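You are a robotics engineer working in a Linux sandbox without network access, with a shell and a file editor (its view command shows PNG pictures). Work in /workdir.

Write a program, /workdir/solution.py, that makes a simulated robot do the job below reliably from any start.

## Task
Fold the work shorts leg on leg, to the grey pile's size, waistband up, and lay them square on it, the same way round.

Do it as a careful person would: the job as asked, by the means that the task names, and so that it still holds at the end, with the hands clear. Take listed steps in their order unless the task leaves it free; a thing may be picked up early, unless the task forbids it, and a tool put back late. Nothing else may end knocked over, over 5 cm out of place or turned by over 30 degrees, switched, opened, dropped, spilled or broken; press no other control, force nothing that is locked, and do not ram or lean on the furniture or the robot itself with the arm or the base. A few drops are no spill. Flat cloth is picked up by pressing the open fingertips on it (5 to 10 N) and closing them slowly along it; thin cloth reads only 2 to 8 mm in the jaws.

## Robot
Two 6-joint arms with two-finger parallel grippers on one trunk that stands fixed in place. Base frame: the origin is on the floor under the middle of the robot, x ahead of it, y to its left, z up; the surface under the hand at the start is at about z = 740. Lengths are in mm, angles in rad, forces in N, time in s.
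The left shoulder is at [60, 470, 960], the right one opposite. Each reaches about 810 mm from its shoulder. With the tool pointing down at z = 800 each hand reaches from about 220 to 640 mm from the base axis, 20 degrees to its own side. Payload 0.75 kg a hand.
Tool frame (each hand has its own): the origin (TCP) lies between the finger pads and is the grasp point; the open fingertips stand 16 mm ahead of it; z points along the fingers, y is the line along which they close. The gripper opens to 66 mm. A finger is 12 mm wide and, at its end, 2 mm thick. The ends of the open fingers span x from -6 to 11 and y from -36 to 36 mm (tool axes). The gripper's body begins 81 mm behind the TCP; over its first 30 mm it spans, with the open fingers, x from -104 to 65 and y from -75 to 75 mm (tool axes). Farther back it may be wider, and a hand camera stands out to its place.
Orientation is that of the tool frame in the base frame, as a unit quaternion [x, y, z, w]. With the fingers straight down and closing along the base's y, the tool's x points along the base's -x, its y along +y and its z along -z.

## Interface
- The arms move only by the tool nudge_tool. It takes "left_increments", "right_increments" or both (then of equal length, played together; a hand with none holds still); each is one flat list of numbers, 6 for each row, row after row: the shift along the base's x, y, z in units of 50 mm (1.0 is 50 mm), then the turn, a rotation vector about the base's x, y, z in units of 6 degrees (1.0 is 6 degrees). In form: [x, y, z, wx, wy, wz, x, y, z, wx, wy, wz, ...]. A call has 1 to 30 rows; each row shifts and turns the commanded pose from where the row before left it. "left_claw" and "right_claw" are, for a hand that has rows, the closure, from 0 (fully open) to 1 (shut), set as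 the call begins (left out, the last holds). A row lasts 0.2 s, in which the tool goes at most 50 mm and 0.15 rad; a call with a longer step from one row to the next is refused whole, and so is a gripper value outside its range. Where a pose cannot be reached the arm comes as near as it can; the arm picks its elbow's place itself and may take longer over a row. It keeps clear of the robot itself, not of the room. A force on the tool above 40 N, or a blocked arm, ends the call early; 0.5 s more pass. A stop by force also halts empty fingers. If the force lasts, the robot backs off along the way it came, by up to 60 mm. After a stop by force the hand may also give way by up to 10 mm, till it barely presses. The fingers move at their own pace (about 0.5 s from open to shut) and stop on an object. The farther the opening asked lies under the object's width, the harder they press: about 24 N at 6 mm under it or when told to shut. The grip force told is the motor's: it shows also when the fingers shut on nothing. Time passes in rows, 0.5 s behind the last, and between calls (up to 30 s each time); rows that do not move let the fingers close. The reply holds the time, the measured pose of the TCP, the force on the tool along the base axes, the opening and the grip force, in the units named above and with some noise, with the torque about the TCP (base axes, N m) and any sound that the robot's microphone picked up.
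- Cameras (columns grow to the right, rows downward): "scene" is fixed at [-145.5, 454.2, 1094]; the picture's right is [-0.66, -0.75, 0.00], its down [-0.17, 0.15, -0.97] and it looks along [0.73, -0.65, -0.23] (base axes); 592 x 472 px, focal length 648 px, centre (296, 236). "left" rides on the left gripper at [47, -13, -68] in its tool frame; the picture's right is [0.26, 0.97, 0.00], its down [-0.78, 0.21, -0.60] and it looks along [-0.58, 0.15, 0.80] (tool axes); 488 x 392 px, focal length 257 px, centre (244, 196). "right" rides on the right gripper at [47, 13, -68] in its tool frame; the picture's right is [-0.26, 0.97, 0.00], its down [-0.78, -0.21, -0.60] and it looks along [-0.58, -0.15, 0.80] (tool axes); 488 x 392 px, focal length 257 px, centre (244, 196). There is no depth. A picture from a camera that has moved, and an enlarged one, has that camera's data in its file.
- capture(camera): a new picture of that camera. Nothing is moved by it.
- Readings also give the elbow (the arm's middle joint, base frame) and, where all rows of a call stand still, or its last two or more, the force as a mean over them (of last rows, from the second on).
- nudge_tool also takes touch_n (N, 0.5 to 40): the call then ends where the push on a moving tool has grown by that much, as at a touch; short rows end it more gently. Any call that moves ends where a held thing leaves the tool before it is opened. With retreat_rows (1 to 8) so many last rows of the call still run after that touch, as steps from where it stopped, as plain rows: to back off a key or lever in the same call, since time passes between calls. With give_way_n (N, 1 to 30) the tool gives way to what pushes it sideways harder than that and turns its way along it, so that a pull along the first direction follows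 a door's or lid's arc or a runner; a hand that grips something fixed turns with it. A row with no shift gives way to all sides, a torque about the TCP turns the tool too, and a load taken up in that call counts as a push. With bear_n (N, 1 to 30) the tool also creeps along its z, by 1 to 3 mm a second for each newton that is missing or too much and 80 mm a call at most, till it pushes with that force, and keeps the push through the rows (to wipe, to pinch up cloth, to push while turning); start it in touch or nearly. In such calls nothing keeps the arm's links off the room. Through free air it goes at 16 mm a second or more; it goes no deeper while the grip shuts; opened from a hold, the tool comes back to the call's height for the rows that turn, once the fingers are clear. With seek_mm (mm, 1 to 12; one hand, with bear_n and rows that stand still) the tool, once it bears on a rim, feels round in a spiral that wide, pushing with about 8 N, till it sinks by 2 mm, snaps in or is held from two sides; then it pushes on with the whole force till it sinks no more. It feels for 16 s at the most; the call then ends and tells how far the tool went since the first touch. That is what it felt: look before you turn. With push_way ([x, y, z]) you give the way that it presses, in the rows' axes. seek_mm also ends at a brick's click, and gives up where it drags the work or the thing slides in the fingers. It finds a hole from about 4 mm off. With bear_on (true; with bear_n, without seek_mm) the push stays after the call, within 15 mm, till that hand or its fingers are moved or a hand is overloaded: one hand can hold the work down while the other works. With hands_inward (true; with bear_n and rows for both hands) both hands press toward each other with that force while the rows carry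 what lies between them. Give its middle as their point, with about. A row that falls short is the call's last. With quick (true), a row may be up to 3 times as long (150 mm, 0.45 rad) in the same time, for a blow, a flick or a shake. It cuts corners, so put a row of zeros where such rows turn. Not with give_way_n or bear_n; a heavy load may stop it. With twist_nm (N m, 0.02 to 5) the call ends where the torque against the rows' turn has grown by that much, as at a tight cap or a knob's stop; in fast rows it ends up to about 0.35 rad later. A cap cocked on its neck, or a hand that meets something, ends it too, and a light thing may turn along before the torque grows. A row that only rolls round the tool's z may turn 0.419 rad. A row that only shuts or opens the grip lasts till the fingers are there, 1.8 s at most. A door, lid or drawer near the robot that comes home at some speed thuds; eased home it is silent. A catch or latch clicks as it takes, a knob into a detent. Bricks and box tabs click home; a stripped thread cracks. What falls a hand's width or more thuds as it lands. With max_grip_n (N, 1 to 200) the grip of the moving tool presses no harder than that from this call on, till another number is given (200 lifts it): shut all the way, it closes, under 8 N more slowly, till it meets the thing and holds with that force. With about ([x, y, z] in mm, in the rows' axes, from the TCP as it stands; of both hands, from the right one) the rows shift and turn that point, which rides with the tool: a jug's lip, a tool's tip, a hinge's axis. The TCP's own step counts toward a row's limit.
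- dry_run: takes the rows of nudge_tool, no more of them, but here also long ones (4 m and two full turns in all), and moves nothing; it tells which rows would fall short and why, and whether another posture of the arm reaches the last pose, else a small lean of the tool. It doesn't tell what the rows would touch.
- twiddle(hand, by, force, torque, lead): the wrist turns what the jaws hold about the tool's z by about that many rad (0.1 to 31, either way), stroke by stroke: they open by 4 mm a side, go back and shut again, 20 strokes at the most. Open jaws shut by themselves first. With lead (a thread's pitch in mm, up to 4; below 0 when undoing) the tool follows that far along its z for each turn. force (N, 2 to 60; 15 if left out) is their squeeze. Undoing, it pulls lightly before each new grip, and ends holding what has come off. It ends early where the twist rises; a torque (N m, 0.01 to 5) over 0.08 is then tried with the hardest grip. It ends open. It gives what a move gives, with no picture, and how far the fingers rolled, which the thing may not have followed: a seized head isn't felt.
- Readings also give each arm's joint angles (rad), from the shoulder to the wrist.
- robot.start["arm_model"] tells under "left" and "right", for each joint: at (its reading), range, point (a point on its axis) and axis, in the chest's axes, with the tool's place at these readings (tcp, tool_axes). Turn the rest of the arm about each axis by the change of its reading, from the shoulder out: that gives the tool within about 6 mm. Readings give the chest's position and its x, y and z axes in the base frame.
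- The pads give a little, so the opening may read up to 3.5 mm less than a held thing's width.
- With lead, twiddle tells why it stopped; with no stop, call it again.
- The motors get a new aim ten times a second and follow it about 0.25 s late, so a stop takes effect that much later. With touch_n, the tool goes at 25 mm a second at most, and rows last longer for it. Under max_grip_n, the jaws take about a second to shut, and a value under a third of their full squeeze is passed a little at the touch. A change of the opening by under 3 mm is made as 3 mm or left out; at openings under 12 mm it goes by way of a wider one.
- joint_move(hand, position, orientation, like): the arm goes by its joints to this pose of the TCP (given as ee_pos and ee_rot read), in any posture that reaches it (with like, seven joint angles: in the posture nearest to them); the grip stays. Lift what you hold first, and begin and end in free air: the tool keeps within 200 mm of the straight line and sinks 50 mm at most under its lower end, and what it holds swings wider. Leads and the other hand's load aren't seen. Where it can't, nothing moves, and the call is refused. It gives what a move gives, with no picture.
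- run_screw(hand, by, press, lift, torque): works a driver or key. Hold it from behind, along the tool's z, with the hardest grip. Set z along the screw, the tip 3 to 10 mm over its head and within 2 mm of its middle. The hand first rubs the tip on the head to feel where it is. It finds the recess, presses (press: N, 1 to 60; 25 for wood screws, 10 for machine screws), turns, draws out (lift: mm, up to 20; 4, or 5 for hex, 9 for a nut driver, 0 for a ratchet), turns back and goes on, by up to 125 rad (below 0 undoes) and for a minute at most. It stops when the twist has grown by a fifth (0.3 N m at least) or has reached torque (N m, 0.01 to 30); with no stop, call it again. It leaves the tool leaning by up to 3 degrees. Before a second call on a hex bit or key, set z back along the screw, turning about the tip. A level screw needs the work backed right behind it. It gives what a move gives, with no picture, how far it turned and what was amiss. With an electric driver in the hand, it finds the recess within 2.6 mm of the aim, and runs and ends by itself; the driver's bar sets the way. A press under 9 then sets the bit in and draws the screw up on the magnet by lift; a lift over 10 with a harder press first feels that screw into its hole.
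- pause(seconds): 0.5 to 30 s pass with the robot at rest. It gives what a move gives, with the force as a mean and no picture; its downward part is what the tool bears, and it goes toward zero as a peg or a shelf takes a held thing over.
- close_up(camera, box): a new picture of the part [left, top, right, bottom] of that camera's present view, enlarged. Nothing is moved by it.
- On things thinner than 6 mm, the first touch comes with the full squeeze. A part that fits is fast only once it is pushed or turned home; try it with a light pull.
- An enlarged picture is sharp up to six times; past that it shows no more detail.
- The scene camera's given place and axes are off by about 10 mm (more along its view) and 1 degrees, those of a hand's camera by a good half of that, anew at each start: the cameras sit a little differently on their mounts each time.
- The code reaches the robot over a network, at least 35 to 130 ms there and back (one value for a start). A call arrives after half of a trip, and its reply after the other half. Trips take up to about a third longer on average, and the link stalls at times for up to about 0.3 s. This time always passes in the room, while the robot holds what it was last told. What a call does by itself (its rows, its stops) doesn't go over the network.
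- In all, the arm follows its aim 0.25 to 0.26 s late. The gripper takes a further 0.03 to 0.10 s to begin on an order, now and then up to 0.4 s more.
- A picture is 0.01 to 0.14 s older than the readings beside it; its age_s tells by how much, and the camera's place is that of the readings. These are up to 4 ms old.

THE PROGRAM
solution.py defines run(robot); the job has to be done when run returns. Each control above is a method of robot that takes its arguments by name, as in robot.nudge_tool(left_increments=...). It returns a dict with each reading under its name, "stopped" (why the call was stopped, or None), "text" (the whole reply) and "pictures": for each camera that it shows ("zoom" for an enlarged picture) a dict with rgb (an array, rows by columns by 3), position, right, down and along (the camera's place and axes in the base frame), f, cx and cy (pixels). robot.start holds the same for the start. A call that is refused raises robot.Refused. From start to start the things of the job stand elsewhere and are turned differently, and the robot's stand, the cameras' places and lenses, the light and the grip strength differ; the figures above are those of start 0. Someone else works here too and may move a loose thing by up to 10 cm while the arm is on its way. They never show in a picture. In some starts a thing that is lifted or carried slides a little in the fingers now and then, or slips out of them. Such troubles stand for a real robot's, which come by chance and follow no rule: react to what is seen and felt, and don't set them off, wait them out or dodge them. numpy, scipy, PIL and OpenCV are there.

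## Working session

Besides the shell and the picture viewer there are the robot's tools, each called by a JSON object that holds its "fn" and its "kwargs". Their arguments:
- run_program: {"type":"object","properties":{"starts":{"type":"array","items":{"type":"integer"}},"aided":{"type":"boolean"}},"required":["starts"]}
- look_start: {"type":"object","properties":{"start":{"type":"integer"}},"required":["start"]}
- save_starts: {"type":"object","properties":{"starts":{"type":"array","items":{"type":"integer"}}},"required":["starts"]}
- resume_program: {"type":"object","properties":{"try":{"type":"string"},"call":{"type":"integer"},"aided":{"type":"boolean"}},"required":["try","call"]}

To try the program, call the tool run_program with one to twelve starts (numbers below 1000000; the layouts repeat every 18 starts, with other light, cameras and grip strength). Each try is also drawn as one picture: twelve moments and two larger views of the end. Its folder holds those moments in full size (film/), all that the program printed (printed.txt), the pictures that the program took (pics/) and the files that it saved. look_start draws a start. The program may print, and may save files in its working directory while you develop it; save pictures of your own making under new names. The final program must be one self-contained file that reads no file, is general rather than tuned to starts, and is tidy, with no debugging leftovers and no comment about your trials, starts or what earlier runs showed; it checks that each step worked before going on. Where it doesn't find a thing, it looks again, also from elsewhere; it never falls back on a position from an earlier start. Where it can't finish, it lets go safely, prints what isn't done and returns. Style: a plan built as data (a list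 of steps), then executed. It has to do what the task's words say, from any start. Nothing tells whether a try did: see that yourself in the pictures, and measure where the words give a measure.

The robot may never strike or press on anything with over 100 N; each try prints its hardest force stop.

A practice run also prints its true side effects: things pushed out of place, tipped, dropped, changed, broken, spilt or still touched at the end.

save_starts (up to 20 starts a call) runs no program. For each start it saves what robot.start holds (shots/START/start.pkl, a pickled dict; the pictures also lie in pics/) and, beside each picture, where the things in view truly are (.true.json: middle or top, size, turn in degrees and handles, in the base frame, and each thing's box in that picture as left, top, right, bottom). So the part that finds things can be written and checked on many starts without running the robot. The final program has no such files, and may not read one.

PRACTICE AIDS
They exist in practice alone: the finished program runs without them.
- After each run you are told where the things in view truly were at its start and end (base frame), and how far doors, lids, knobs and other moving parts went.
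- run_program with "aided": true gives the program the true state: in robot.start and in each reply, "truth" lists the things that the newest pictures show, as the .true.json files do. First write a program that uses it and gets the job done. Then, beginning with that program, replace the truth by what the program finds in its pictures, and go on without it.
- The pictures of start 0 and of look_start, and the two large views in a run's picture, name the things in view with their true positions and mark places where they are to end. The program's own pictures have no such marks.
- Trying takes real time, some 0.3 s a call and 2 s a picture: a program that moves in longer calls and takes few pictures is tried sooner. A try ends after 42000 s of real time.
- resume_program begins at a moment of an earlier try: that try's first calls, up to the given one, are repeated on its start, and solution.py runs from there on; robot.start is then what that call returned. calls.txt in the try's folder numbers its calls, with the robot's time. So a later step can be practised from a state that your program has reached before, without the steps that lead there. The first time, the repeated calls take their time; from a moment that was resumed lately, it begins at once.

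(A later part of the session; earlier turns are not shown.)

```bash
cd /workdir && sed -n 1,520p dev/sol.py
```

```text
"""Folds the work shorts leg on leg and stacks them, waistband up, on the grey pile.

The shorts are lifted by their middle line, so that the legs hang back to back, and laid down on
their side. They are then lifted by the second fold line and draped on the pile. That takes both
hands, and only the left one reaches the pile, so the pile is slid to the middle of the bench for
it and slid back afterwards.

Lengths are in mm and angles in degrees, joint angles in rad. A pose is (fingertip middle,
rotation) in the base frame, corrected for the arm's own errors, which are measured first.
"""
from itertools import product

import cv2
import numpy as np
from scipy.optimize import least_squares
from scipy.spatial import cKDTree
from scipy.spatial.transform import Rotation

LEFT, RIGHT = "left", "right"
HANDS = (LEFT, RIGHT)
SIDE = {LEFT: -1, RIGHT: 1}
SHOULDER = {LEFT: np.array([60.0, 470, 960]), RIGHT: np.array([60.0, -470, 960])}
REST = {LEFT: (330, 470, 1000), RIGHT: (330, -400, 1000)}
UPPER_ARM, FOREARM, WRIST_TO_TCP, ELBOW_OFFSET = 305.9, 300.0, 200.0, 0.1974
TIP = np.array([0.0, 0, 16])
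PRESS_DOWN = {"push_way": [0, 0, -1]}

BENCH, CLOTH, PILE_EDGE, PILE_TOP = 740.0, 744.0, 762.0, 772.0
LENGTH = 480.0          # hem to waistband
WAIST = 394.0           # along the waistband of the open shorts
FOLDED_LENGTH = 276.0   # waistband to the second fold
LEG_GAP = 62.0          # between the legs, where they are pinched
HALF_OPENING = 33.0

# Outlines, anticlockwise. The shorts' origin is the middle of the hem, with x toward the waistband.
RIGHT_HALF = [(189, 0), (186, -7), (176, -13), (140, -20), (60, -29), (0, -35), (0, -317), (100, -306),
              (170, -297), (188, -286), (210, -283), (240, -278), (280, -269), (320, -256), (360, -240),
              (400, -221), (435, -201), (450, -198), (480, -197)]
OPEN_OUTLINE = RIGHT_HALF + [(x, -y) for x, y in RIGHT_HALF[:0:-1]]
HALVED_OUTLINE = RIGHT_HALF + [(480, 0)]
PILE_OUTLINE = [(136, 151), (-128, 151), (-131, 100), (-135, 0), (-138, -112), (-125, -127), (-100, -139),
                (-50, -147), (0, -150), (51, -151), (52, -138), (66, -135), (67, -56), (85, -44),
                (110, -38), (137, -36)]

# Where the open fingers may stand in the left camera's picture; the right one is its mirror image.
FINGER_ZONES = [[(0, 82), (165, 88), (186, 150), (76, 392), (0, 392)],
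                [(330, 134), (488, 198), (488, 392), (330, 392), (294, 195)]]
# Calibration views: camera place, the spot looked at, and the bearing of the picture's lower edge.
SURVEY_VIEWS = {
    RIGHT: [((400, -60, 1150), (420, 0), 200), ((350, -250, 1050), (400, -150), 180),
            ((450, -130, 1020), (430, -130), -90), ((250, -60, 1030), (430, 0), 10),
            ((420, -120, 1150), (420, -100), 90)],
    LEFT: [((400, 250, 1150), (400, 200), 180), ((350, 150, 1050), (400, 150), -90),
           ((250, 130, 1030), (430, 60), -10), ((450, 150, 1020), (430, 130), 90),
           ((400, 100, 1120), (420, 0), 150)],
}
# Expected size of an arm's errors: six joint zeros, camera turn, camera shift, focal length in percent.
ERROR_SIZE = np.array([2.0] * 6 + [0.6] * 3 + [6.0] * 3 + [1.0])


class Unfinished(Exception):
    """A step did not work and cannot be put right."""


# ---------------------------------------------------------------- geometry

def unit(vector):
    return np.asarray(vector, float) / np.linalg.norm(vector)


def heading(angle):
    return np.array([np.cos(np.radians(angle)), np.sin(np.radians(angle)), 0.0])


def bearing(vector):
    return np.degrees(np.arctan2(vector[1], vector[0]))


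def wrapped(angle):
    return (angle + 180) % 360 - 180


def at_height(point, z):
    return np.array([point[0], point[1], z], float)


def level_distance(a, b):
    return np.hypot(a[0] - b[0], a[1] - b[1])


def turned(points, angle):
    """Plane points turned about the origin."""
    c, s, _ = heading(angle)
    return np.asarray(points, float) @ np.array([[c, s], [-s, c]])


class Frame:
    """A place and a turn on the bench."""

    def __init__(self, x, y, angle):
        self.origin, self.angle = np.array([x, y], float), angle
        self.ahead, self.left = heading(angle), heading(angle + 90)

    @classmethod
    def through(cls, local, point, angle):
        """The frame with this turn in which `point` has the coordinates `local`."""
        return cls(*(np.asarray(point)[:2] - turned(local, angle)), angle)

    def at(self, x, y, z=CLOTH):
        return at_height(self.to_base([x, y]), z)

    def to_base(self, points):
        return self.origin + turned(points, self.angle)

    def to_local(self, points):
        return turned(np.asarray(points)[..., :2] - self.origin, -self.angle)


# ---------------------------------------------------------------- arm model

def leaned(rotation, lean, toward):
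    """The rotation tipped so that the fingers point by `lean` toward a bearing."""
    return Rotation.from_rotvec(np.radians(lean) * heading(toward - 90)) * rotation


def fingers_down(yaw, lean=0):
    """Jaws level and closing across the bearing `yaw`, fingers pointing by `lean` along it."""
    return leaned(Rotation.from_euler("z", yaw, degrees=True) * Rotation.from_quat([0, 1, 0, 0]), lean, yaw)


def solve_joints(hand, tip, rotation):
    """The six joint angles for a pose, and the distance from the shoulder to the wrist."""
    tool = rotation.as_matrix()
    wrist = tip - (WRIST_TO_TCP + TIP[2]) * tool[:, 2] - SHOULDER[hand]
    stretch = np.linalg.norm(wrist)
    d = np.clip(stretch, 50, UPPER_ARM + FOREARM - 0.01)
    waist, rise = np.arctan2(wrist[1], wrist[0]), np.arcsin(wrist[2] / stretch)
    upper = rise + np.arccos((UPPER_ARM ** 2 + d * d - FOREARM ** 2) / (2 * UPPER_ARM * d))
    fore = rise - np.arccos((FOREARM ** 2 + d * d - UPPER_ARM ** 2) / (2 * FOREARM * d))
    shoulder = np.pi / 2 - upper - ELBOW_OFFSET
    m = Rotation.from_euler("ZY", [waist, -fore]).as_matrix().T @ np.c_[tool[:, 2], tool[:, 1], -tool[:, 0]]
    return np.array([waist, shoulder, np.pi / 2 - fore - shoulder, np.arctan2(m[1, 0], -m[2, 0]),
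                     np.arccos(np.clip(m[0, 0], -1, 1)), np.arctan2(m[0, 1], m[0, 2])]), stretch


def joint_axes(hand, q):
    """Direction and a point of each joint's axis."""
    waist = Rotation.from_euler("z", q[0])
    upper = np.pi / 2 - q[1] - ELBOW_OFFSET
    elbow = SHOULDER[hand] + UPPER_ARM * waist.apply([np.cos(upper), 0, np.sin(upper)])
    fore = waist * Rotation.from_euler("YX", [q[1] + q[2] - np.pi / 2, q[3]])
    across, along = waist.apply([0, 1, 0]), fore.apply([1, 0, 0])
    wrist = elbow + FOREARM * along
    directions = [(0, 0, 1), across, across, along, fore.apply([0, 1, 0]),
                  fore.apply([np.cos(q[4]), 0, -np.sin(q[4])])]
    return np.array(directions), np.array([SHOULDER[hand], SHOULDER[hand], elbow, wrist, wrist, wrist])


def joint_shift(axes, offsets):
    """The turn and shift that the tool undergoes when the joints move on by these angles."""
    turn, shift = np.eye(3), np.zeros(3)
    steps = Rotation.from_rotvec(axes[0] * np.radians(offsets)[:, None]).as_matrix()
    for step, point in zip(steps[::-1], axes[1][::-1]):
        turn, shift = step @ turn, step @ (shift - point) + point
    return turn, shift


def read_joints(hand, reply):
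    j, side = reply[hand + "_joint angles"], SIDE[hand]
    return np.array([side * j[0], j[1], j[3], side * j[4], j[5], side * j[6]])


def reachable(hand, tip, rotation, stretch_limit=582):
    q, stretch = solve_joints(hand, tip, rotation)
    return (stretch < stretch_limit and -1.7 < q[1] < 1.17 and 0.1 < q[2] < 2.95
            and abs(q[3]) < 2.9 and 0.2 < q[4] < 2.08 and abs(q[5]) < 2.95)


def stretched(hand, tip, rotation):
    """The pose, leaned away from the shoulder no more than is needed to reach it."""
    tip = np.asarray(tip, float)
    for lean in range(0, 80, 2):
        candidate = leaned(rotation, lean, bearing(tip - SHOULDER[hand]))
        q, stretch = solve_joints(hand, tip, candidate)
        if stretch < 584 and q[4] < 2.05:
            break
    return tip, candidate


def level_grip(hand, point, yaw, least_lean=0, skews=(0,)):
    """The rotation with level jaws that reaches a point on the bench with the least lean and skew."""
    options = sorted(product(range(least_lean, 50, 2), skews), key=lambda o: o[0] + 0.7 * abs(o[1]))
    for lean, skew in options:
        if reachable(hand, at_height(point, BENCH), fingers_down(yaw + skew, lean), 580):
            return fingers_down(yaw + skew, lean)
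    return None


def camera_mount(hand):
    """The camera's place from the fingertips, and its right, down and along, in tool axes."""
    side = SIDE[hand]
    along = unit([-0.577, -0.15 * side, 0.802])
    down = unit(np.cross(along, [-0.26 * side, 0.966, 0]))
    return np.array([47, 13 * side, -68]) - TIP, np.c_[np.cross(down, along), down, along]


def camera_pose(hand, place, spot, spin):
    """The pose from which the camera at `place` looks at a spot on the bench."""
    offset, mount = camera_mount(hand)
    along = unit(at_height(spot, CLOTH) - place)
    right = unit(np.cross(heading(spin), along))
    rotation = Rotation.from_matrix(np.c_[right, np.cross(along, right), along] @ mount.T)
    return np.asarray(place) - rotation.apply(offset), rotation


# ---------------------------------------------------------------- pictures

def finger_mask(hand):
    mask = cv2.fillPoly(np.zeros((392, 488), "u1"), [np.array(zone) for zone in FINGER_ZONES], 1) > 0
    return mask if hand == LEFT else mask[:, ::-1]


def colour_masks(hand, rgb):
    """Wood, green cloth and grey cloth, told apart by their hue relative to the wood's."""
    logs = np.log(cv2.GaussianBlur(rgb.astype("f4"), (0, 0), 1.0) + 2)
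    red, blue, light = logs[..., 0] - logs[..., 1], logs[..., 2] - logs[..., 1], logs[..., 1]
    tan = (red > 0.07) & (red < 0.45) & (blue < -0.12) & (light > np.percentile(light, 55))
    if tan.sum() < 300:
        wood = 0.19, -0.42, np.percentile(light, 95)
    else:
        tan &= red > np.percentile(red[tan], 85) - 0.07
        wood = [np.median(channel[tan]) for channel in (red, blue, light)]
    red, blue, light = red - wood[0], blue - wood[1], light - wood[2]
    zones = finger_mask(hand)
    fingers = cv2.dilate((zones & ((light < -1.15) | (blue > 0.23))).astype("u1"), np.ones((5, 5), "u1")) > 0
    masks = {"wood": (red > -0.11) & (red < 0.2) & (blue < 0.2) & (light > -2.2) & ~fingers,
             "green": ((red <= -0.11) & (red > -0.45) & (blue < 0.23) & (blue + red < 0.03)
                       & (light > -2.3) & ~fingers),
             "grey": (red < -0.08) & (red > -0.42) & (blue > 0.25) & (light > -1.6) & ~zones}
    masks["cloth"] = cv2.morphologyEx((masks["green"] | masks["grey"]).astype("u1"), cv2.MORPH_CLOSE, np.ones((5, 5), "u1"))
    return {name: cv2.morphologyEx(mask.astype("u1"), cv2.MORPH_OPEN, np.ones((3, 3), "u1"))
            for name, mask in masks.items()}


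def border_pixels(inside, outside):
    """Pixels where one mask borders on another, with their outward normals."""
    _, labels, stats, _ = cv2.connectedComponentsWithStats(inside)
    inside = inside * (stats[:, 4] > 400)[labels].astype("u1")
    rows, columns = np.nonzero(inside > cv2.erode(inside, cv2.getStructuringElement(cv2.MORPH_CROSS, (3, 3))))
    smooth = cv2.GaussianBlur(inside.astype("f4"), (0, 0), 2.5)
    normals = -np.c_[cv2.Sobel(smooth, -1, 1, 0)[rows, columns], cv2.Sobel(smooth, -1, 0, 1)[rows, columns]]
    normals /= np.linalg.norm(normals, axis=1, keepdims=True) + 1e-9
    pixels, keep = np.c_[columns, rows].astype(float), np.ones(len(rows), bool)
    for mask, step in ((outside, 3), (outside, 6), (inside, -3), (inside, -6)):
        probes = np.rint(pixels + normals * step).astype(int) + 6
        keep &= np.pad(mask, 6)[probes[:, 1], probes[:, 0]] > 0
    return (pixels + 0.5 + 0.45 * normals)[keep], normals[keep]


def fingertip_pixels(views):
    """The corner of each fingertip, from the dark shape that stays put in all of a hand's pictures."""
    mirror = views[0].hand == RIGHT
    light = np.max([cv2.GaussianBlur(view.rgb[..., 1].astype("f4"), (0, 0), 0.8) for view in views], 0)
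    light = light[:, ::-1] if mirror else light
    dark = light < (np.median(light[200:300, 20:80]) + np.median(light[60:180, 200:290])) / 2
    labels = cv2.connectedComponents(cv2.morphologyEx(dark.astype("u1"), cv2.MORPH_OPEN, np.ones((3, 3), "u1")))[1]
    corners = []
    for (left, top, right, bottom), way in (((90, 60, 220, 230), (0.7, -0.7)), ((280, 100, 400, 260), (-0.25, -0.97))):
        window = labels[top:bottom, left:right]
        rows, columns = np.nonzero(window == np.bincount(window[window > 0], minlength=1).argmax())
        pixels = np.c_[columns + left, rows + top] + 0.5
        reach = pixels @ way
        corners.append(pixels[reach > reach.max() - 1].mean(0) + 2 * np.array(way))
    return np.array([(488 - u if mirror else u, v) for u, v in corners])


class View:
    """A picture of a hand's camera, with the arm's readings at that moment."""

    def __init__(self, hand, picture, reply):
        self.hand, self.rgb, self.focal = hand, picture["rgb"], picture["f"]
        self.centre = np.array([picture["cx"], picture["cy"]])
        self.place = np.array(picture["position"], float)
        self.axes = np.c_[picture["right"], picture["down"], picture["along"]]
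        self.tool = Rotation.from_quat(reply[hand + "_ee_rot"]).as_matrix()
        self.joints = joint_axes(hand, read_joints(hand, reply))
        self.masks = colour_masks(hand, self.rgb)

    def border(self, inside, *outside):
        return border_pixels(self.masks[inside], sum(self.masks[name] for name in outside or ["wood"]))

    def on_plane(self, pixels, z, errors):
        """Where the pixels lie in a level plane, given the arm's errors."""
        turn, shift = joint_shift(self.joints, errors[:6])
        place = turn @ (self.place + self.tool @ errors[9:12]) + shift
        axes = turn @ Rotation.from_rotvec(self.tool @ np.radians(errors[6:9])).as_matrix() @ self.axes
        rays = np.c_[(pixels - self.centre) * (1 + errors[12] / 100) / self.focal, np.ones(len(pixels))] @ axes.T
        return place[:2] + rays[:, :2] * ((z - place[2]) / np.minimum(rays[:, 2:], -0.05))

    def edge(self, border, z, errors):
        """A border as points and outward normals in a level plane."""
        pixels, normals = border
        points = self.on_plane(pixels, z, errors)
        tangents = self.on_plane(pixels + normals[:, ::-1] * [1, -1], z, errors) - points
        return points, turned(tangents / np.linalg.norm(tangents, axis=1, keepdims=True), -90)

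    def fingertip_misfit(self, corners, errors):
        """How far the fingertips show from where the camera's errors would put them, in pixels."""
        offset, mount = camera_mount(self.hand)
        tips = np.array([[5.5, -HALF_OPENING * SIDE[self.hand] * s, 0] for s in (-1, 1)])
        rays = (tips - offset - errors[9:12]) @ Rotation.from_rotvec(np.radians(errors[6:9])).as_matrix() @ mount
        return (self.centre + self.focal * rays[:, :2] / rays[:, 2:] / (1 + errors[12] / 100) - corners).ravel()


class Shape:
    """A known outline that can be fitted to edges seen on the bench."""

    def __init__(self, corners, colour, z):
        self.colour, self.z = colour, z
        corners = np.array(corners, float)
        points, normals = [], []
        for a, b in zip(corners, np.roll(corners, -1, 0)):
            count = max(1, round(np.linalg.norm(b - a) / 2))
            points += list(np.linspace(a, b, count, endpoint=False))
            normals += [turned(unit(b - a), -90)] * count
        self.points, self.normals = np.array(points), np.array(normals)
        self.tree = cKDTree(np.c_[self.points, 25 * self.normals])

    def match(self, frame, points, normals, gate):
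        """For each edge point the outline point that it belongs to, and whether it lies within the gate."""
        local, facing = frame.to_local(points), turned(normals, -frame.angle)
        index = self.tree.query(np.c_[local, 25 * facing])[1]
        near = np.linalg.norm(local - self.points[index], axis=1) < gate
        return index, near & ((facing * self.normals[index]).sum(1) > 0.7)

    def gaps(self, frame, points, index):
        return ((frame.to_local(points) - self.points[index]) * self.normals[index]).sum(1)

    def search(self, points, normals, angles):
        """A rough frame: each pair of like-facing edge and outline points votes for a place."""
        thin = max(1, len(points) // 250)
        points, normals, best = points[::thin], normals[::thin], (-1, None)
        for angle in angles:
            seen, known = np.nonzero(normals @ turned(self.normals[::3], angle).T > 0.96)
            places = points[seen] - turned(self.points[::3], angle)[known]
            votes, xs, ys = np.histogram2d(*places.T, bins=(np.arange(0, 900, 8), np.arange(-600, 900, 8)))
            votes = cv2.GaussianBlur(votes, (0, 0), 0.8)
            i, j = np.unravel_index(votes.argmax(), votes.shape)
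            if votes[i, j] > best[0]:
                best = votes[i, j], Frame(xs[i] + 4, ys[j] + 4, angle)
        return best[1]

    def fit(self, points, normals, angles):
        """The best frame, and the share of the outline that the edges bear out."""
        if len(points) < 60:
            return None, 0.0
        frame = self.search(points, normals, angles)
        for gate in (35, 25, 18, 14):
            index, near = self.match(frame, points, normals, gate)
            if near.sum() < 40:
                return None, 0.0
            frame = Frame(*least_squares(lambda x: self.gaps(Frame(*x), points[near], index[near]),
                                         [*frame.origin, frame.angle], loss="soft_l1", f_scale=2).x)
        seen = cKDTree(frame.to_local(points[near])).query(self.points)[0] < 14
        pinned = np.linalg.eigvalsh(self.normals[seen].T @ self.normals[seen])[0] > 25
        return frame, seen.mean() * pinned


OPEN_SHORTS = Shape(OPEN_OUTLINE, "green", CLOTH)
HALVED_SHORTS = Shape(HALVED_OUTLINE, "green", CLOTH + 2)
PILE = Shape(PILE_OUTLINE, "grey", PILE_EDGE)
STACK = Shape(PILE_OUTLINE, "cloth", PILE_EDGE + 6)


def calibrate(views):
    """Both arms' errors and the open shorts' frame that best explain all the views, and how well each agrees."""
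    borders = [tuple(part[::3] for part in view.border("green")) for view in views]
    own = {hand: [view for view in views if view.hand == hand] for hand in HANDS}
    tips = {hand: fingertip_pixels(own[hand]) for hand in HANDS}

    def unpack(x):
        return {LEFT: x[:13], RIGHT: x[13:26]}, Frame(*x[26:])

    def misfit(x, matches):
        errors, frame = unpack(x)
        parts = [OPEN_SHORTS.gaps(frame, view.on_plane(pixels[near], CLOTH, errors[view.hand]), index[near]) / 5
                 for view, (pixels, _), (index, near) in zip(views, borders, matches)]
        parts += [own[hand][0].fingertip_misfit(tips[hand], errors[hand]) / 4 for hand in HANDS]
        return np.concatenate(parts + [errors[hand] / ERROR_SIZE for hand in HANDS])

    edges = [view.edge(border, CLOTH, np.zeros(13)) for view, border in zip(views, borders)]
    frames = [OPEN_SHORTS.fit(*edge, range(-24, 25, 3))[0] for edge in edges]
    if any(frame is None for frame in frames):
        return None, None, [0.0]
    x = np.r_[np.zeros(26), np.median([[*frame.origin, frame.angle] for frame in frames], 0)]
    for gate in (20, 20, 12, 8):
        matches = [OPEN_SHORTS.match(frame, *edge, gate) for frame, edge in zip(frames, edges)]
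        x = least_squares(misfit, x, loss="soft_l1", args=(matches,), max_nfev=12).x
        errors, frame = unpack(x)
        edges = [view.edge(border, CLOTH, errors[view.hand]) for view, border in zip(views, borders)]
        frames = [frame] * len(views)
    return errors, frame, [OPEN_SHORTS.match(frame, *edge, 8)[1].mean() for edge in edges]


def waistband_middle(points, normals, hem):
    """The frame at the middle of the waistband's edge, pointing away from the lifted hem; None if unclear."""
    far = points[np.linalg.norm(points - hem[:2], axis=1) > 150]
    if len(far) < 100:
        return None
    frame = Frame(*hem[:2], bearing(far.mean(0) - hem[:2]))
    for _ in range(2):
        local, facing = frame.to_local(points), turned(normals, -frame.angle)
        band = local[(facing[:, 0] > 0.62) & (local[:, 0] > 120) & (local[:, 0] < 520) & (abs(local[:, 1]) < 260)]
        if len(band) < 80:
            return None
        near = np.ones(len(band), bool)
        for gate in (25, 12, 6, 5):
            curve = np.polynomial.Polynomial.fit(band[near, 1], band[near, 0], 4)
            near = abs(curve(band[:, 1]) - band[:, 0]) < gate
        ys = np.linspace(band[near, 1].min(), band[near, 1].max(), 200)
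        run = np.r_[0, np.cumsum(np.hypot(np.diff(curve(ys)), np.diff(ys)))]
        y = np.interp(run[-1] / 2, run, ys)
        middle = frame.to_base([curve(y), y])
        frame = Frame(*hem[:2], frame.angle - np.degrees(np.arctan((curve(y + 60) - curve(y - 60)) / 120)))
    return Frame(*middle, frame.angle) if abs(run[-1] - WAIST) < 30 else None


# ---------------------------------------------------------------- moving and looking

class Arms:
    """Moves the hands and takes pictures, allowing for the arms' errors."""

    def __init__(self, robot):
        self.robot, self.reply = robot, robot.start
        self.errors = {hand: np.zeros(13) for hand in HANDS}

    def read_pose(self, hand):
        rotation = Rotation.from_quat(self.reply[hand + "_ee_rot"])
        return np.array(self.reply[hand + "_ee_pos"], float), rotation

    def pose(self, hand):
        tcp, rotation = self.read_pose(hand)
        turn, shift = joint_shift(joint_axes(hand, read_joints(hand, self.reply)), self.errors[hand][:6])
        return turn @ (tcp + rotation.apply(TIP)) + shift, Rotation.from_matrix(turn) * rotation

    def tip(self, hand):
        return self.pose(hand)[0]

    def width(self, hand):
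        return self.reply[hand + "_width"]

    def as_read(self, hand, tip, rotation):
        """The TCP and rotation that the arm reads when it truly has this pose."""
        axes = joint_axes(hand, solve_joints(hand, tip, rotation)[0])
        turn, shift = joint_shift(axes, -self.errors[hand][:6])
        return turn @ (tip - rotation.apply(TIP)) + shift, Rotation.from_matrix(turn) * rotation

    def play(self, rows, claw=None, **options):
        """Plays the rows of each hand; False if they were cut short."""
        for first in range(0, len(next(iter(rows.values()))), 30):
            call = {hand + "_increments": np.ravel(rows[hand][first:first + 30]).tolist() for hand in rows}
            if claw is not None:
                call.update({hand + "_claw": claw for hand in rows})
            self.reply = self.robot.nudge_tool(**call, **options)
            if self.reply["stopped"] or "out of reach" in self.reply["text"]:
                return False
        return True

    def hold(self, hands, count, **options):
        return self.play({hand: np.zeros((count, 6)) for hand in hands}, **options)

    def move(self, stations, step=40, wait=0, **options):
        """Moves the hands together through stations, each of which gives a pose for every moving hand."""
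        now = {hand: self.read_pose(hand) for hand in stations[0]}
        rows = {hand: [] for hand in now}
        for station in stations:
            goal = {hand: self.as_read(hand, *station[hand]) for hand in now}
            legs = {hand: (goal[hand][0] - now[hand][0], (goal[hand][1] * now[hand][1].inv()).as_rotvec())
                    for hand in now}
            count = 1 + int(max(max(np.linalg.norm(shift) / step, np.linalg.norm(turn) / 0.12)
                                for shift, turn in legs.values()))
            for hand, (shift, turn) in legs.items():
                rows[hand] += [np.r_[shift / 50, np.degrees(turn) / 6] / count] * count
            now = goal
        return self.play({hand: rows[hand] + [np.zeros(6)] * wait for hand in rows}, **options)

    def settle(self, station, tolerance=3.0):
        """Works off the sag and friction that keep the hands from their poses."""
        for _ in range(4):
            off = {hand: pose for hand, pose in station.items()
                   if np.linalg.norm(pose[0] - self.tip(hand)) > tolerance
                   or np.degrees((pose[1] * self.pose(hand)[1].inv()).magnitude()) > 0.4 * tolerance}
            if not off or not self.move([off], step=20):
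                return

    def swing(self, hand, tip, rotation):
        """Takes an empty hand to a pose by its joints."""
        tcp, read = self.as_read(hand, np.asarray(tip, float), rotation)
        q, side = solve_joints(hand, tcp + read.apply(TIP), read)[0], SIDE[hand]
        like = [side * q[0], q[1], 0, q[2], side * q[3], q[4], side * q[5]]
        self.reply = self.robot.joint_move(hand=hand, position=tcp.tolist(), orientation=read.as_quat().tolist(),
                                           like=[float(angle) for angle in like])

    def rest(self, hand):
        self.swing(hand, REST[hand], fingers_down(0))

    def snap(self, hand):
        reply = self.robot.capture(camera=hand)
        return View(hand, reply["pictures"][hand], {**self.reply, **reply})

    def edge(self, view, colour, z, *outside):
        return view.edge(view.border(colour, *outside), z, self.errors[view.hand])

    def aim(self, hand, points, height=1140):
        """Takes the camera where the most of these bench points show past the fingers."""
        middle = (points.min(0) + points.max(0)) / 2
        offset, mount = camera_mount(hand)
        hidden, joints = finger_mask(hand), read_joints(hand, self.reply)
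        toward = unit(SHOULDER[hand][:2] - middle)
        best = None
```

```bash
cd /workdir && sed -n 520,905p dev/sol.py
```

```text
        best = None
        for back, drop, spin in product((0, 60, 120, 200), (0, 50), range(-180, 180, 15)):
            tip, rotation = camera_pose(hand, at_height(middle + back * toward, height - drop), middle, spin)
            if not reachable(hand, tip, rotation) or tip[0] < 260:
                continue
            rays = (np.c_[points, np.full(len(points), CLOTH)] - tip - rotation.apply(offset)) @ rotation.as_matrix() @ mount
            u, v = (np.array([244, 196]) + 257 * rays[:, :2] / rays[:, 2:]).T.astype(int)
            shown = (abs(u - 244) < 225) & (abs(v - 196) < 178) & ~hidden[v.clip(0, 391), u.clip(0, 487)]
            score = shown.mean() - 0.0007 * back - 0.012 * abs(solve_joints(hand, tip, rotation)[0] - joints).sum()
            if best is None or score > best[0]:
                best = score, tip, rotation
        if best is None:
            raise Unfinished("the camera cannot be brought over the work")
        self.swing(hand, *best[1:])

    def locate(self, hand, shape, guess, views=2, spread=24):
        """Finds a shape near a guessed frame. Returns its frame and the edges seen."""
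        points, normals, unseen = np.zeros((0, 2)), np.zeros((0, 2)), np.ones(len(shape.points), bool)
        for count in range(1, views + 3):
            outline = guess.to_base(shape.points)
            self.aim(hand, np.r_[outline[::20], outline[unseen][::2]])
            seen = self.edge(self.snap(hand), shape.colour, shape.z)
            points, normals = np.r_[points, seen[0]], np.r_[normals, seen[1]]
            frame, share = shape.fit(points, normals, guess.angle + np.arange(-spread, spread + 1, 3))
            if share > 0.8 or share > 0.45 and count >= views:
                return frame, (points, normals)
            if share > 0.25:
                guess = frame
            if len(points):
                unseen = cKDTree(points).query(guess.to_base(shape.points))[0] > 15
        raise Unfinished(f"the {shape.colour} shorts cannot be made out")

    def lower(self, station, claw=0.0):
        """Brings hands that hover above their poses down to just over them."""
        near = {hand: (tip + [0, 0, 12], rotation) for hand, (tip, rotation) in station.items()}
        self.move([{hand: stretched(hand, tip + [0, 0, 35], rotation) for hand, (tip, rotation) in near.items()}],
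                  claw=claw)
        self.move([near], step=20)
        self.settle(near)

    def pinch(self, station, force, claw=0.0):
        """Presses the fingertips on the cloth and closes them along it."""
        self.lower(station, claw)
        self.hold(station, 13, bear_n=force, **PRESS_DOWN)
        self.hold(station, 6, bear_n=force, claw=1, max_grip_n=60, **PRESS_DOWN)
        self.hold(station, 2, claw=1, max_grip_n=200)

    def shift(self, ways, step=20, **options):
        """Moves each hand through offsets from where it stands."""
        poses = {hand: self.pose(hand) for hand in ways}
        self.move([{hand: stretched(hand, poses[hand][0] + offset, poses[hand][1]) for hand, offset in zip(ways, offsets)}
                   for offsets in zip(*ways.values())], step=step, **options)

    def lift(self, hands, height, **options):
        self.shift({hand: [np.array([0, 0, height])] for hand in hands}, **options)

    def slide(self, hand, path, force):
        """Presses the open fingertips down at the first pose and draws them along the others."""
        self.lower({hand: path[0]})
        self.hold([hand], 9, bear_n=force, **PRESS_DOWN)
        start = self.tip(hand)
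        self.move([{hand: (at_height(tip, start[2]), rotation)} for tip, rotation in path[1:]],
                  step=12, wait=2, bear_n=force, **PRESS_DOWN)
        return self.tip(hand) - start


def push_path(start, goal, count=8):
    """Frames along which the pile, which only slides square to its pushed edge, gets from start to goal.

    Each comes with the shift of the fingers along that edge which makes the pile turn as needed.
    """
    chord = goal.origin - start.origin
    sign = np.sign(chord[1])
    first, last = (frame.left[:2] * sign * np.linalg.norm(chord) for frame in (start, goal))
    square, cube = 3 * chord - 2 * first - last, first + last - 2 * chord
    path = []
    for s in np.linspace(0, 1, count + 1):
        speed, bend = first + 2 * square * s + 3 * cube * s * s, 2 * square + 6 * cube * s
        curvature = (speed[0] * bend[1] - speed[1] * bend[0]) / np.linalg.norm(speed) ** 3
        path.append((Frame(*(start.origin + first * s + square * s * s + cube * s ** 3), bearing(speed * sign) - 90),
                     sign * curvature * 140 ** 2))
    return path


# ---------------------------------------------------------------- the job

HEM_FORCE, NECK_FORCE, FOLD_FORCE, TOW_FORCE = 18, 12, 18, 9
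LAY_ANGLE, LAY_DRAG = 42.0, 55.0
SEAM_DEPTH, EDGE_DEPTH = 36.0, 40.0
LAY_ROLL, LAY_HEIGHT = 18.0, 18.0


class Job:
    """The steps of the job, and what has been found out so far."""

    def __init__(self, robot):
        self.arms = Arms(robot)
        self.shorts = self.pile = self.home = self.berth = self.junction = self.grips = None

    def survey(self):
        """Looks at the open shorts from many sides, which gives their place and the arms' errors."""
        arms = self.arms
        for _ in range(3):
            views = []
            arms.rest(LEFT)
            for hand in (RIGHT, LEFT):
                for place, spot, spin in SURVEY_VIEWS[hand]:
                    poses = (camera_pose(hand, place, spot, spin + change) for change in sorted(range(-90, 91, 10), key=abs))
                    arms.swing(hand, *next(pose for pose in poses if reachable(hand, *pose, 590)))
                    views.append(arms.snap(hand))
                if hand == RIGHT:
                    arms.rest(RIGHT)
            errors, self.shorts, agreement = calibrate(views)
            if min(agreement) > 0.4:
                arms.errors = errors
                return
        raise Unfinished("the open shorts were not found")

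    def find_pile(self):
        """Finds the pile beside the shorts and chooses the berth where both hands can load it."""
        self.pile = self.arms.locate(LEFT, PILE, Frame(*self.shorts.to_base([210, 490]), 0))[0]
        self.home = self.pile
        berths = []
        for angle in range(-16, 7, 2):
            for y in range(160, 60, -4):
                berth = Frame.through((-108, -87), (283, y), angle)
                if level_distance(berth.at(150, -87), SHOULDER[RIGHT]) < 726:
                    berths.append(berth)
                    break
        self.berth = min(berths, key=lambda berth: max(abs(shift) for _, shift in push_path(self.pile, berth)))

    def close_legs(self):
        """Slides the left leg over until its inner edge laps the right leg's."""
        arms, shorts = self.arms, self.shorts
        rotation = fingers_down(shorts.angle, -10)
        start = shorts.at(45, 85)
        arms.swing(LEFT, at_height(start, 850), rotation)
        slid = -arms.slide(LEFT, [(start, rotation), (start - (LEG_GAP + 16) * shorts.left, rotation)], 7) @ shorts.left
        arms.lift([LEFT], 80)
        arms.rest(LEFT)
        if slid < LEG_GAP:
            raise Unfinished("the legs could not be brought together")
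        self.junction = shorts.at(40, -slid / 2)

    def lift_hem(self):
        """Pinches both legs where they lap and lifts them, which draws the waistband within reach."""
        arms = self.arms
        rotation = fingers_down(self.shorts.angle, -10)
        arms.swing(RIGHT, *stretched(RIGHT, at_height(self.junction, 840), rotation))
        arms.pinch({RIGHT: (self.junction, rotation)}, HEM_FORCE)
        arms.lift([RIGHT], 100)
        self.check_hold([RIGHT], "the hem")
        high = stretched(RIGHT, (232, max(self.junction[1], 20), 975), leaned(fingers_down(0), 15, 90))
        arms.move([{RIGHT: high}], step=25)
        arms.settle({RIGHT: high}, 8)

    def check_hold(self, hands, what):
        if any(self.arms.width(hand) < 1.5 for hand in hands):
            raise Unfinished(f"{what} slipped out of the fingers")

    def find_waistband(self):
        arms = self.arms
        hem = arms.tip(RIGHT)
        guess = Frame(hem[0] + 345, self.shorts.origin[1], 0)
        ends = [(x, y) for x in (-110, -60, -10) for y in (-220, -180, 180, 220)] + [(-30, 0), (30, 0)]
        for height in (1120, 1170, 1080):
            arms.aim(LEFT, guess.to_base(ends), height)
            for _ in range(3):
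                neck = waistband_middle(*arms.edge(arms.snap(LEFT), "green", CLOTH), hem)
                if neck is None:
                    break
                excess = level_distance(neck.origin, SHOULDER[LEFT]) - 700
                if excess < 0 or arms.tip(RIGHT)[2] > 1050:
                    return neck
                arms.lift([RIGHT], min(excess + 20, 60))
        raise Unfinished("the waistband was not found")

    def pinch_waistband(self):
        """Pinches the middle of the waistband with the left hand."""
        arms = self.arms
        neck = self.find_waistband()
        point = neck.at(-22, 0)
        rotation = level_grip(LEFT, point, neck.angle, skews=range(0, -31, -5))
        if rotation is None:
            raise Unfinished("the waistband is out of reach")
        arms.swing(LEFT, *stretched(LEFT, at_height(point, 840), rotation))
        arms.pinch({LEFT: (point, rotation)}, NECK_FORCE, claw=0.45)
        arms.lift([LEFT], 50)
        self.check_hold(HANDS, "the waistband")

    def lay_leg_on_leg(self):
        """Lets the halves hang back to back and lays them down sideways, outer edge first."""
        arms = self.arms
        line = Frame(242, -22 + 0.3 * self.shorts.origin[1], LAY_ANGLE + 7)
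        travel = heading(LAY_ANGLE + 104)
        ends = {RIGHT: line.at(0, 0, BENCH), LEFT: line.at(415, 0, BENCH)}
        drop = {RIGHT: 238, LEFT: 186}

        def station(share, behind, above):
            tips = {hand: ends[hand] - travel * (drop[hand] * share + behind) + [0, 0, drop[hand] * share + above]
                    for hand in HANDS}
            return {RIGHT: stretched(RIGHT, tips[RIGHT], fingers_down(line.angle, -8 * (1 - share))),
                    LEFT: stretched(LEFT, tips[LEFT], fingers_down(line.angle - 10))}

        def rising(share):
            yaw = line.angle * share
            hem_now = hem + (hanging[RIGHT][0] - hem) * [share ** 2, share, share]
            neck_now = neck + (hanging[LEFT][0] - neck) * [share, share, share ** 0.5]
            return {RIGHT: stretched(RIGHT, hem_now, fingers_down(yaw)),
                    LEFT: stretched(LEFT, neck_now, fingers_down(yaw - 10))}

        hem, neck, hanging = arms.tip(RIGHT), arms.tip(LEFT), station(1, LAY_DRAG, 70)
        arms.move([rising(0.25), rising(0.6), hanging], step=22)
        arms.settle(hanging, 8)
        arms.hold(HANDS, 5)
        self.check_hold(HANDS, "the shorts")
        arms.move([station(1, LAY_DRAG - 10, 25), station(0.88, 0, 5), station(0.45, 0, 10), station(0.1, 0, 16)], step=16)
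        arms.move([station(0, 0, 14)], step=12)
        arms.hold(HANDS, 2, claw=0.6)
        wipe = heading(LAY_ANGLE + 90) * 28
        arms.shift({RIGHT: [heading(LAY_ANGLE + 75) * 28 + [0, 0, 3], heading(LAY_ANGLE + 60) * 35 + [0, 0, 120]],
                    LEFT: [wipe + [0, 0, 3], wipe + [0, 0, 120]]}, step=15)
        arms.hold(HANDS, 1, claw=0)
        arms.rest(LEFT)
        self.shorts, _ = arms.locate(RIGHT, HALVED_SHORTS, Frame.through((40, -70), line.origin, LAY_ANGLE))

    def clearance(self, shorts):
        """How far the pile in its berth stays from the halved shorts' seam."""
        return shorts.to_local(self.berth.to_base(PILE.points))[:, 1].min()

    def make_room(self):
        """Slides the halved shorts sideways, by their outer edge, out of the pile's berth."""
        arms = self.arms
        place = Frame.through((204, 0), (420, 0), 35)
        place = Frame(*place.to_base([0, self.clearance(place) - 30]), place.angle)
        contact = (255, -215)
        for _ in range(3):
            if self.clearance(self.shorts) > 12:
                return
            start, end = self.shorts.at(*contact, CLOTH + 3), place.at(*contact, CLOTH + 3)
            path = []
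            for s in np.linspace(0, 1, 4):
                point, yaw = start + (end - start) * s, self.shorts.angle + (place.angle - self.shorts.angle) * s
                path.append((point, level_grip(RIGHT, point, yaw, 10)))
            if any(rotation is None for _, rotation in path):
                break
            arms.swing(RIGHT, *stretched(RIGHT, at_height(start, 840), path[0][1]))
            arms.slide(RIGHT, path, TOW_FORCE)
            arms.lift([RIGHT], 90)
            self.shorts, _ = arms.locate(RIGHT, HALVED_SHORTS, place)
        raise Unfinished("there is no room for the pile beside the shorts")

    def push(self, path):
        """Pushes the pile along a path with the left hand's fingertips, which glide on the bench."""
        arms = self.arms
        side = np.sign(path[0][0].origin[1] - path[-1][0].origin[1])
        edge = 160 if side > 0 else -153

        def pose(frame, shift, gap=0):
            tip = frame.at(np.clip(shift, -70, 50), edge + side * gap, BENCH + 3)
            rotations = (fingers_down(frame.angle - 90 * side, lean) for lean in range(20, -31, -2))
            return tip, next((r for r in rotations if reachable(LEFT, tip, r)), fingers_down(frame.angle - 90 * side, -30))

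        tip, rotation = pose(*path[0], gap=22)
        arms.swing(LEFT, *stretched(LEFT, at_height(tip, 870), rotation))
        arms.slide(LEFT, [(tip, rotation)] + [pose(*waypoint) for waypoint in path], 2)
        away = path[-1][0].left * side * 15
        arms.shift({LEFT: [away + [0, 0, 5], away + [0, 0, 130]]}, step=25)

    def push_pile(self, goal, shape):
        """Pushes the pile to a goal in stages, looking at it after each."""
        for _ in range(4):
            distance = abs(goal.to_local(self.pile.origin)[1])
            if distance < 10:
                return
            path = push_path(self.pile, goal)
            path = path[:6] if distance > 200 else path
            self.push(path)
            self.pile = self.arms.locate(LEFT, shape, path[-1][0], views=1)[0]

    def fetch_pile(self):
        """Slides the pile to its berth."""
        self.arms.rest(RIGHT)
        self.home = self.pile = self.arms.locate(LEFT, PILE, self.pile)[0]
        self.push_pile(self.berth, PILE)
        if np.linalg.norm(self.pile.origin - self.berth.origin) > 45:
            raise Unfinished("the pile did not reach the middle of the bench")

    def pinch_fold_line(self):
        """Pinches both plies at both ends of the second fold line."""
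        arms = self.arms
        arms.rest(LEFT)
        shorts, (points, normals) = arms.locate(RIGHT, HALVED_SHORTS, self.shorts)
        local, facing = shorts.to_local(points), turned(normals, -shorts.angle)

        def edge_at(axis, sign, low, high, nominal):
            chosen = (facing[:, axis] * sign > 0.7) & (local[:, 1 - axis] > low) & (local[:, 1 - axis] < high)
            chosen &= abs(local[:, axis] - nominal) < 45
            return np.median(local[chosen, axis]) if chosen.sum() > 8 else nominal

        fold = edge_at(0, 1, -150, -20, LENGTH) - FOLDED_LENGTH
        seam, outer = edge_at(1, 1, fold, fold + 90, 0), edge_at(1, -1, fold - 20, fold + 45, -283)
        self.shorts, self.grips = shorts, {LEFT: -SEAM_DEPTH, RIGHT: outer + EDGE_DEPTH - seam}
        station = {}
        for hand, least_lean in ((LEFT, 18), (RIGHT, 2)):
            point = shorts.at(fold, seam + self.grips[hand], CLOTH + 4)
            station[hand] = point, level_grip(hand, point, shorts.angle + 90 * SIDE[hand], least_lean)
            if station[hand][1] is None:
                raise Unfinished("the fold line is out of reach")
        for hand in (RIGHT, LEFT):
            arms.swing(hand, *stretched(hand, at_height(station[hand][0], 850), station[hand][1]))
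        arms.pinch(station, FOLD_FORCE)
        arms.lift(HANDS, 60)
        self.check_hold(HANDS, "the fold")

    def lay_on_pile(self):
        """Lifts the shorts by the fold line and drapes them on the pile, waistband first."""
        arms, pile = self.arms, self.pile
        drop = FOLDED_LENGTH - HALF_OPENING

        def station(frame, x, z, roll=0, leans=(0, 26)):
            return {hand: stretched(hand, frame.at(x, 155 + self.grips[hand], z),
                                    leaned(fingers_down(frame.angle + 90 * SIDE[hand], lean), roll, frame.angle))
                    for hand, lean in zip(HANDS, leans)}

        def laying(height, behind=0):
            return station(pile, 138 - drop + height + behind, PILE_TOP + LAY_HEIGHT + height, LAY_ROLL * (1 - height / drop))

        here = Frame.through((0, 155 + self.grips[LEFT]), arms.tip(LEFT), self.shorts.angle)
        hanging = station(pile, 138 + 10, PILE_TOP + drop + 45)
        arms.move([station(here, 0, z, leans=(18, 10)) for z in (900, PILE_TOP + drop + 55)], step=25)
        arms.move([hanging], step=20)
        arms.settle(hanging, 5)
        arms.hold(HANDS, 6)
        self.check_hold(HANDS, "the shorts")
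        arms.move([laying(drop - 12, 14), laying(180, 6), laying(100), laying(25)], step=14)
        arms.move([laying(0)], step=10)
        arms.settle(laying(0), 5)
        arms.hold(HANDS, 2, claw=0.7)
        back = -pile.ahead * 28
        arms.shift({hand: [back + [0, 0, 8], back + [0, 0, 130]] for hand in HANDS}, step=14)
        arms.hold(HANDS, 1, claw=0)
        arms.rest(RIGHT)

    def return_pile(self):
        """Slides the loaded pile back to where it stood."""
        self.pile = self.arms.locate(LEFT, STACK, self.pile)[0]
        self.push_pile(self.home, STACK)
        if np.linalg.norm(self.pile.origin - self.home.origin) > 40:
            raise Unfinished("the pile is not back in its place")

    def withdraw(self):
        """Lets go of anything held and takes both hands clear."""
        arms = self.arms
        arms.hold(HANDS, 3, claw=0)
        for hand in HANDS:
            if arms.tip(hand)[2] < 860:
                arms.lift([hand], 110)
        for hand in HANDS:
            arms.rest(hand)


PLAN = [
    ("find the shorts", Job.survey),
    ("find the pile", Job.find_pile),
    ("bring the legs together", Job.close_legs),
    ("lift the hem", Job.lift_hem),
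    ("take the waistband", Job.pinch_waistband),
    ("lay leg on leg", Job.lay_leg_on_leg),
    ("make room for the pile", Job.make_room),
    ("fetch the pile", Job.fetch_pile),
    ("take the second fold line", Job.pinch_fold_line),
    ("lay the shorts on the pile", Job.lay_on_pile),
    ("put the pile back", Job.return_pile),
]


def run(robot):
    job = Job(robot)
    for number, (_, step) in enumerate(PLAN):
        try:
            step(job)
        except (Unfinished, robot.Refused) as trouble:
            print(f"Stopped: {trouble}. Not done:", "; ".join(name for name, _ in PLAN[number:]))
            break
    job.withdraw()
```

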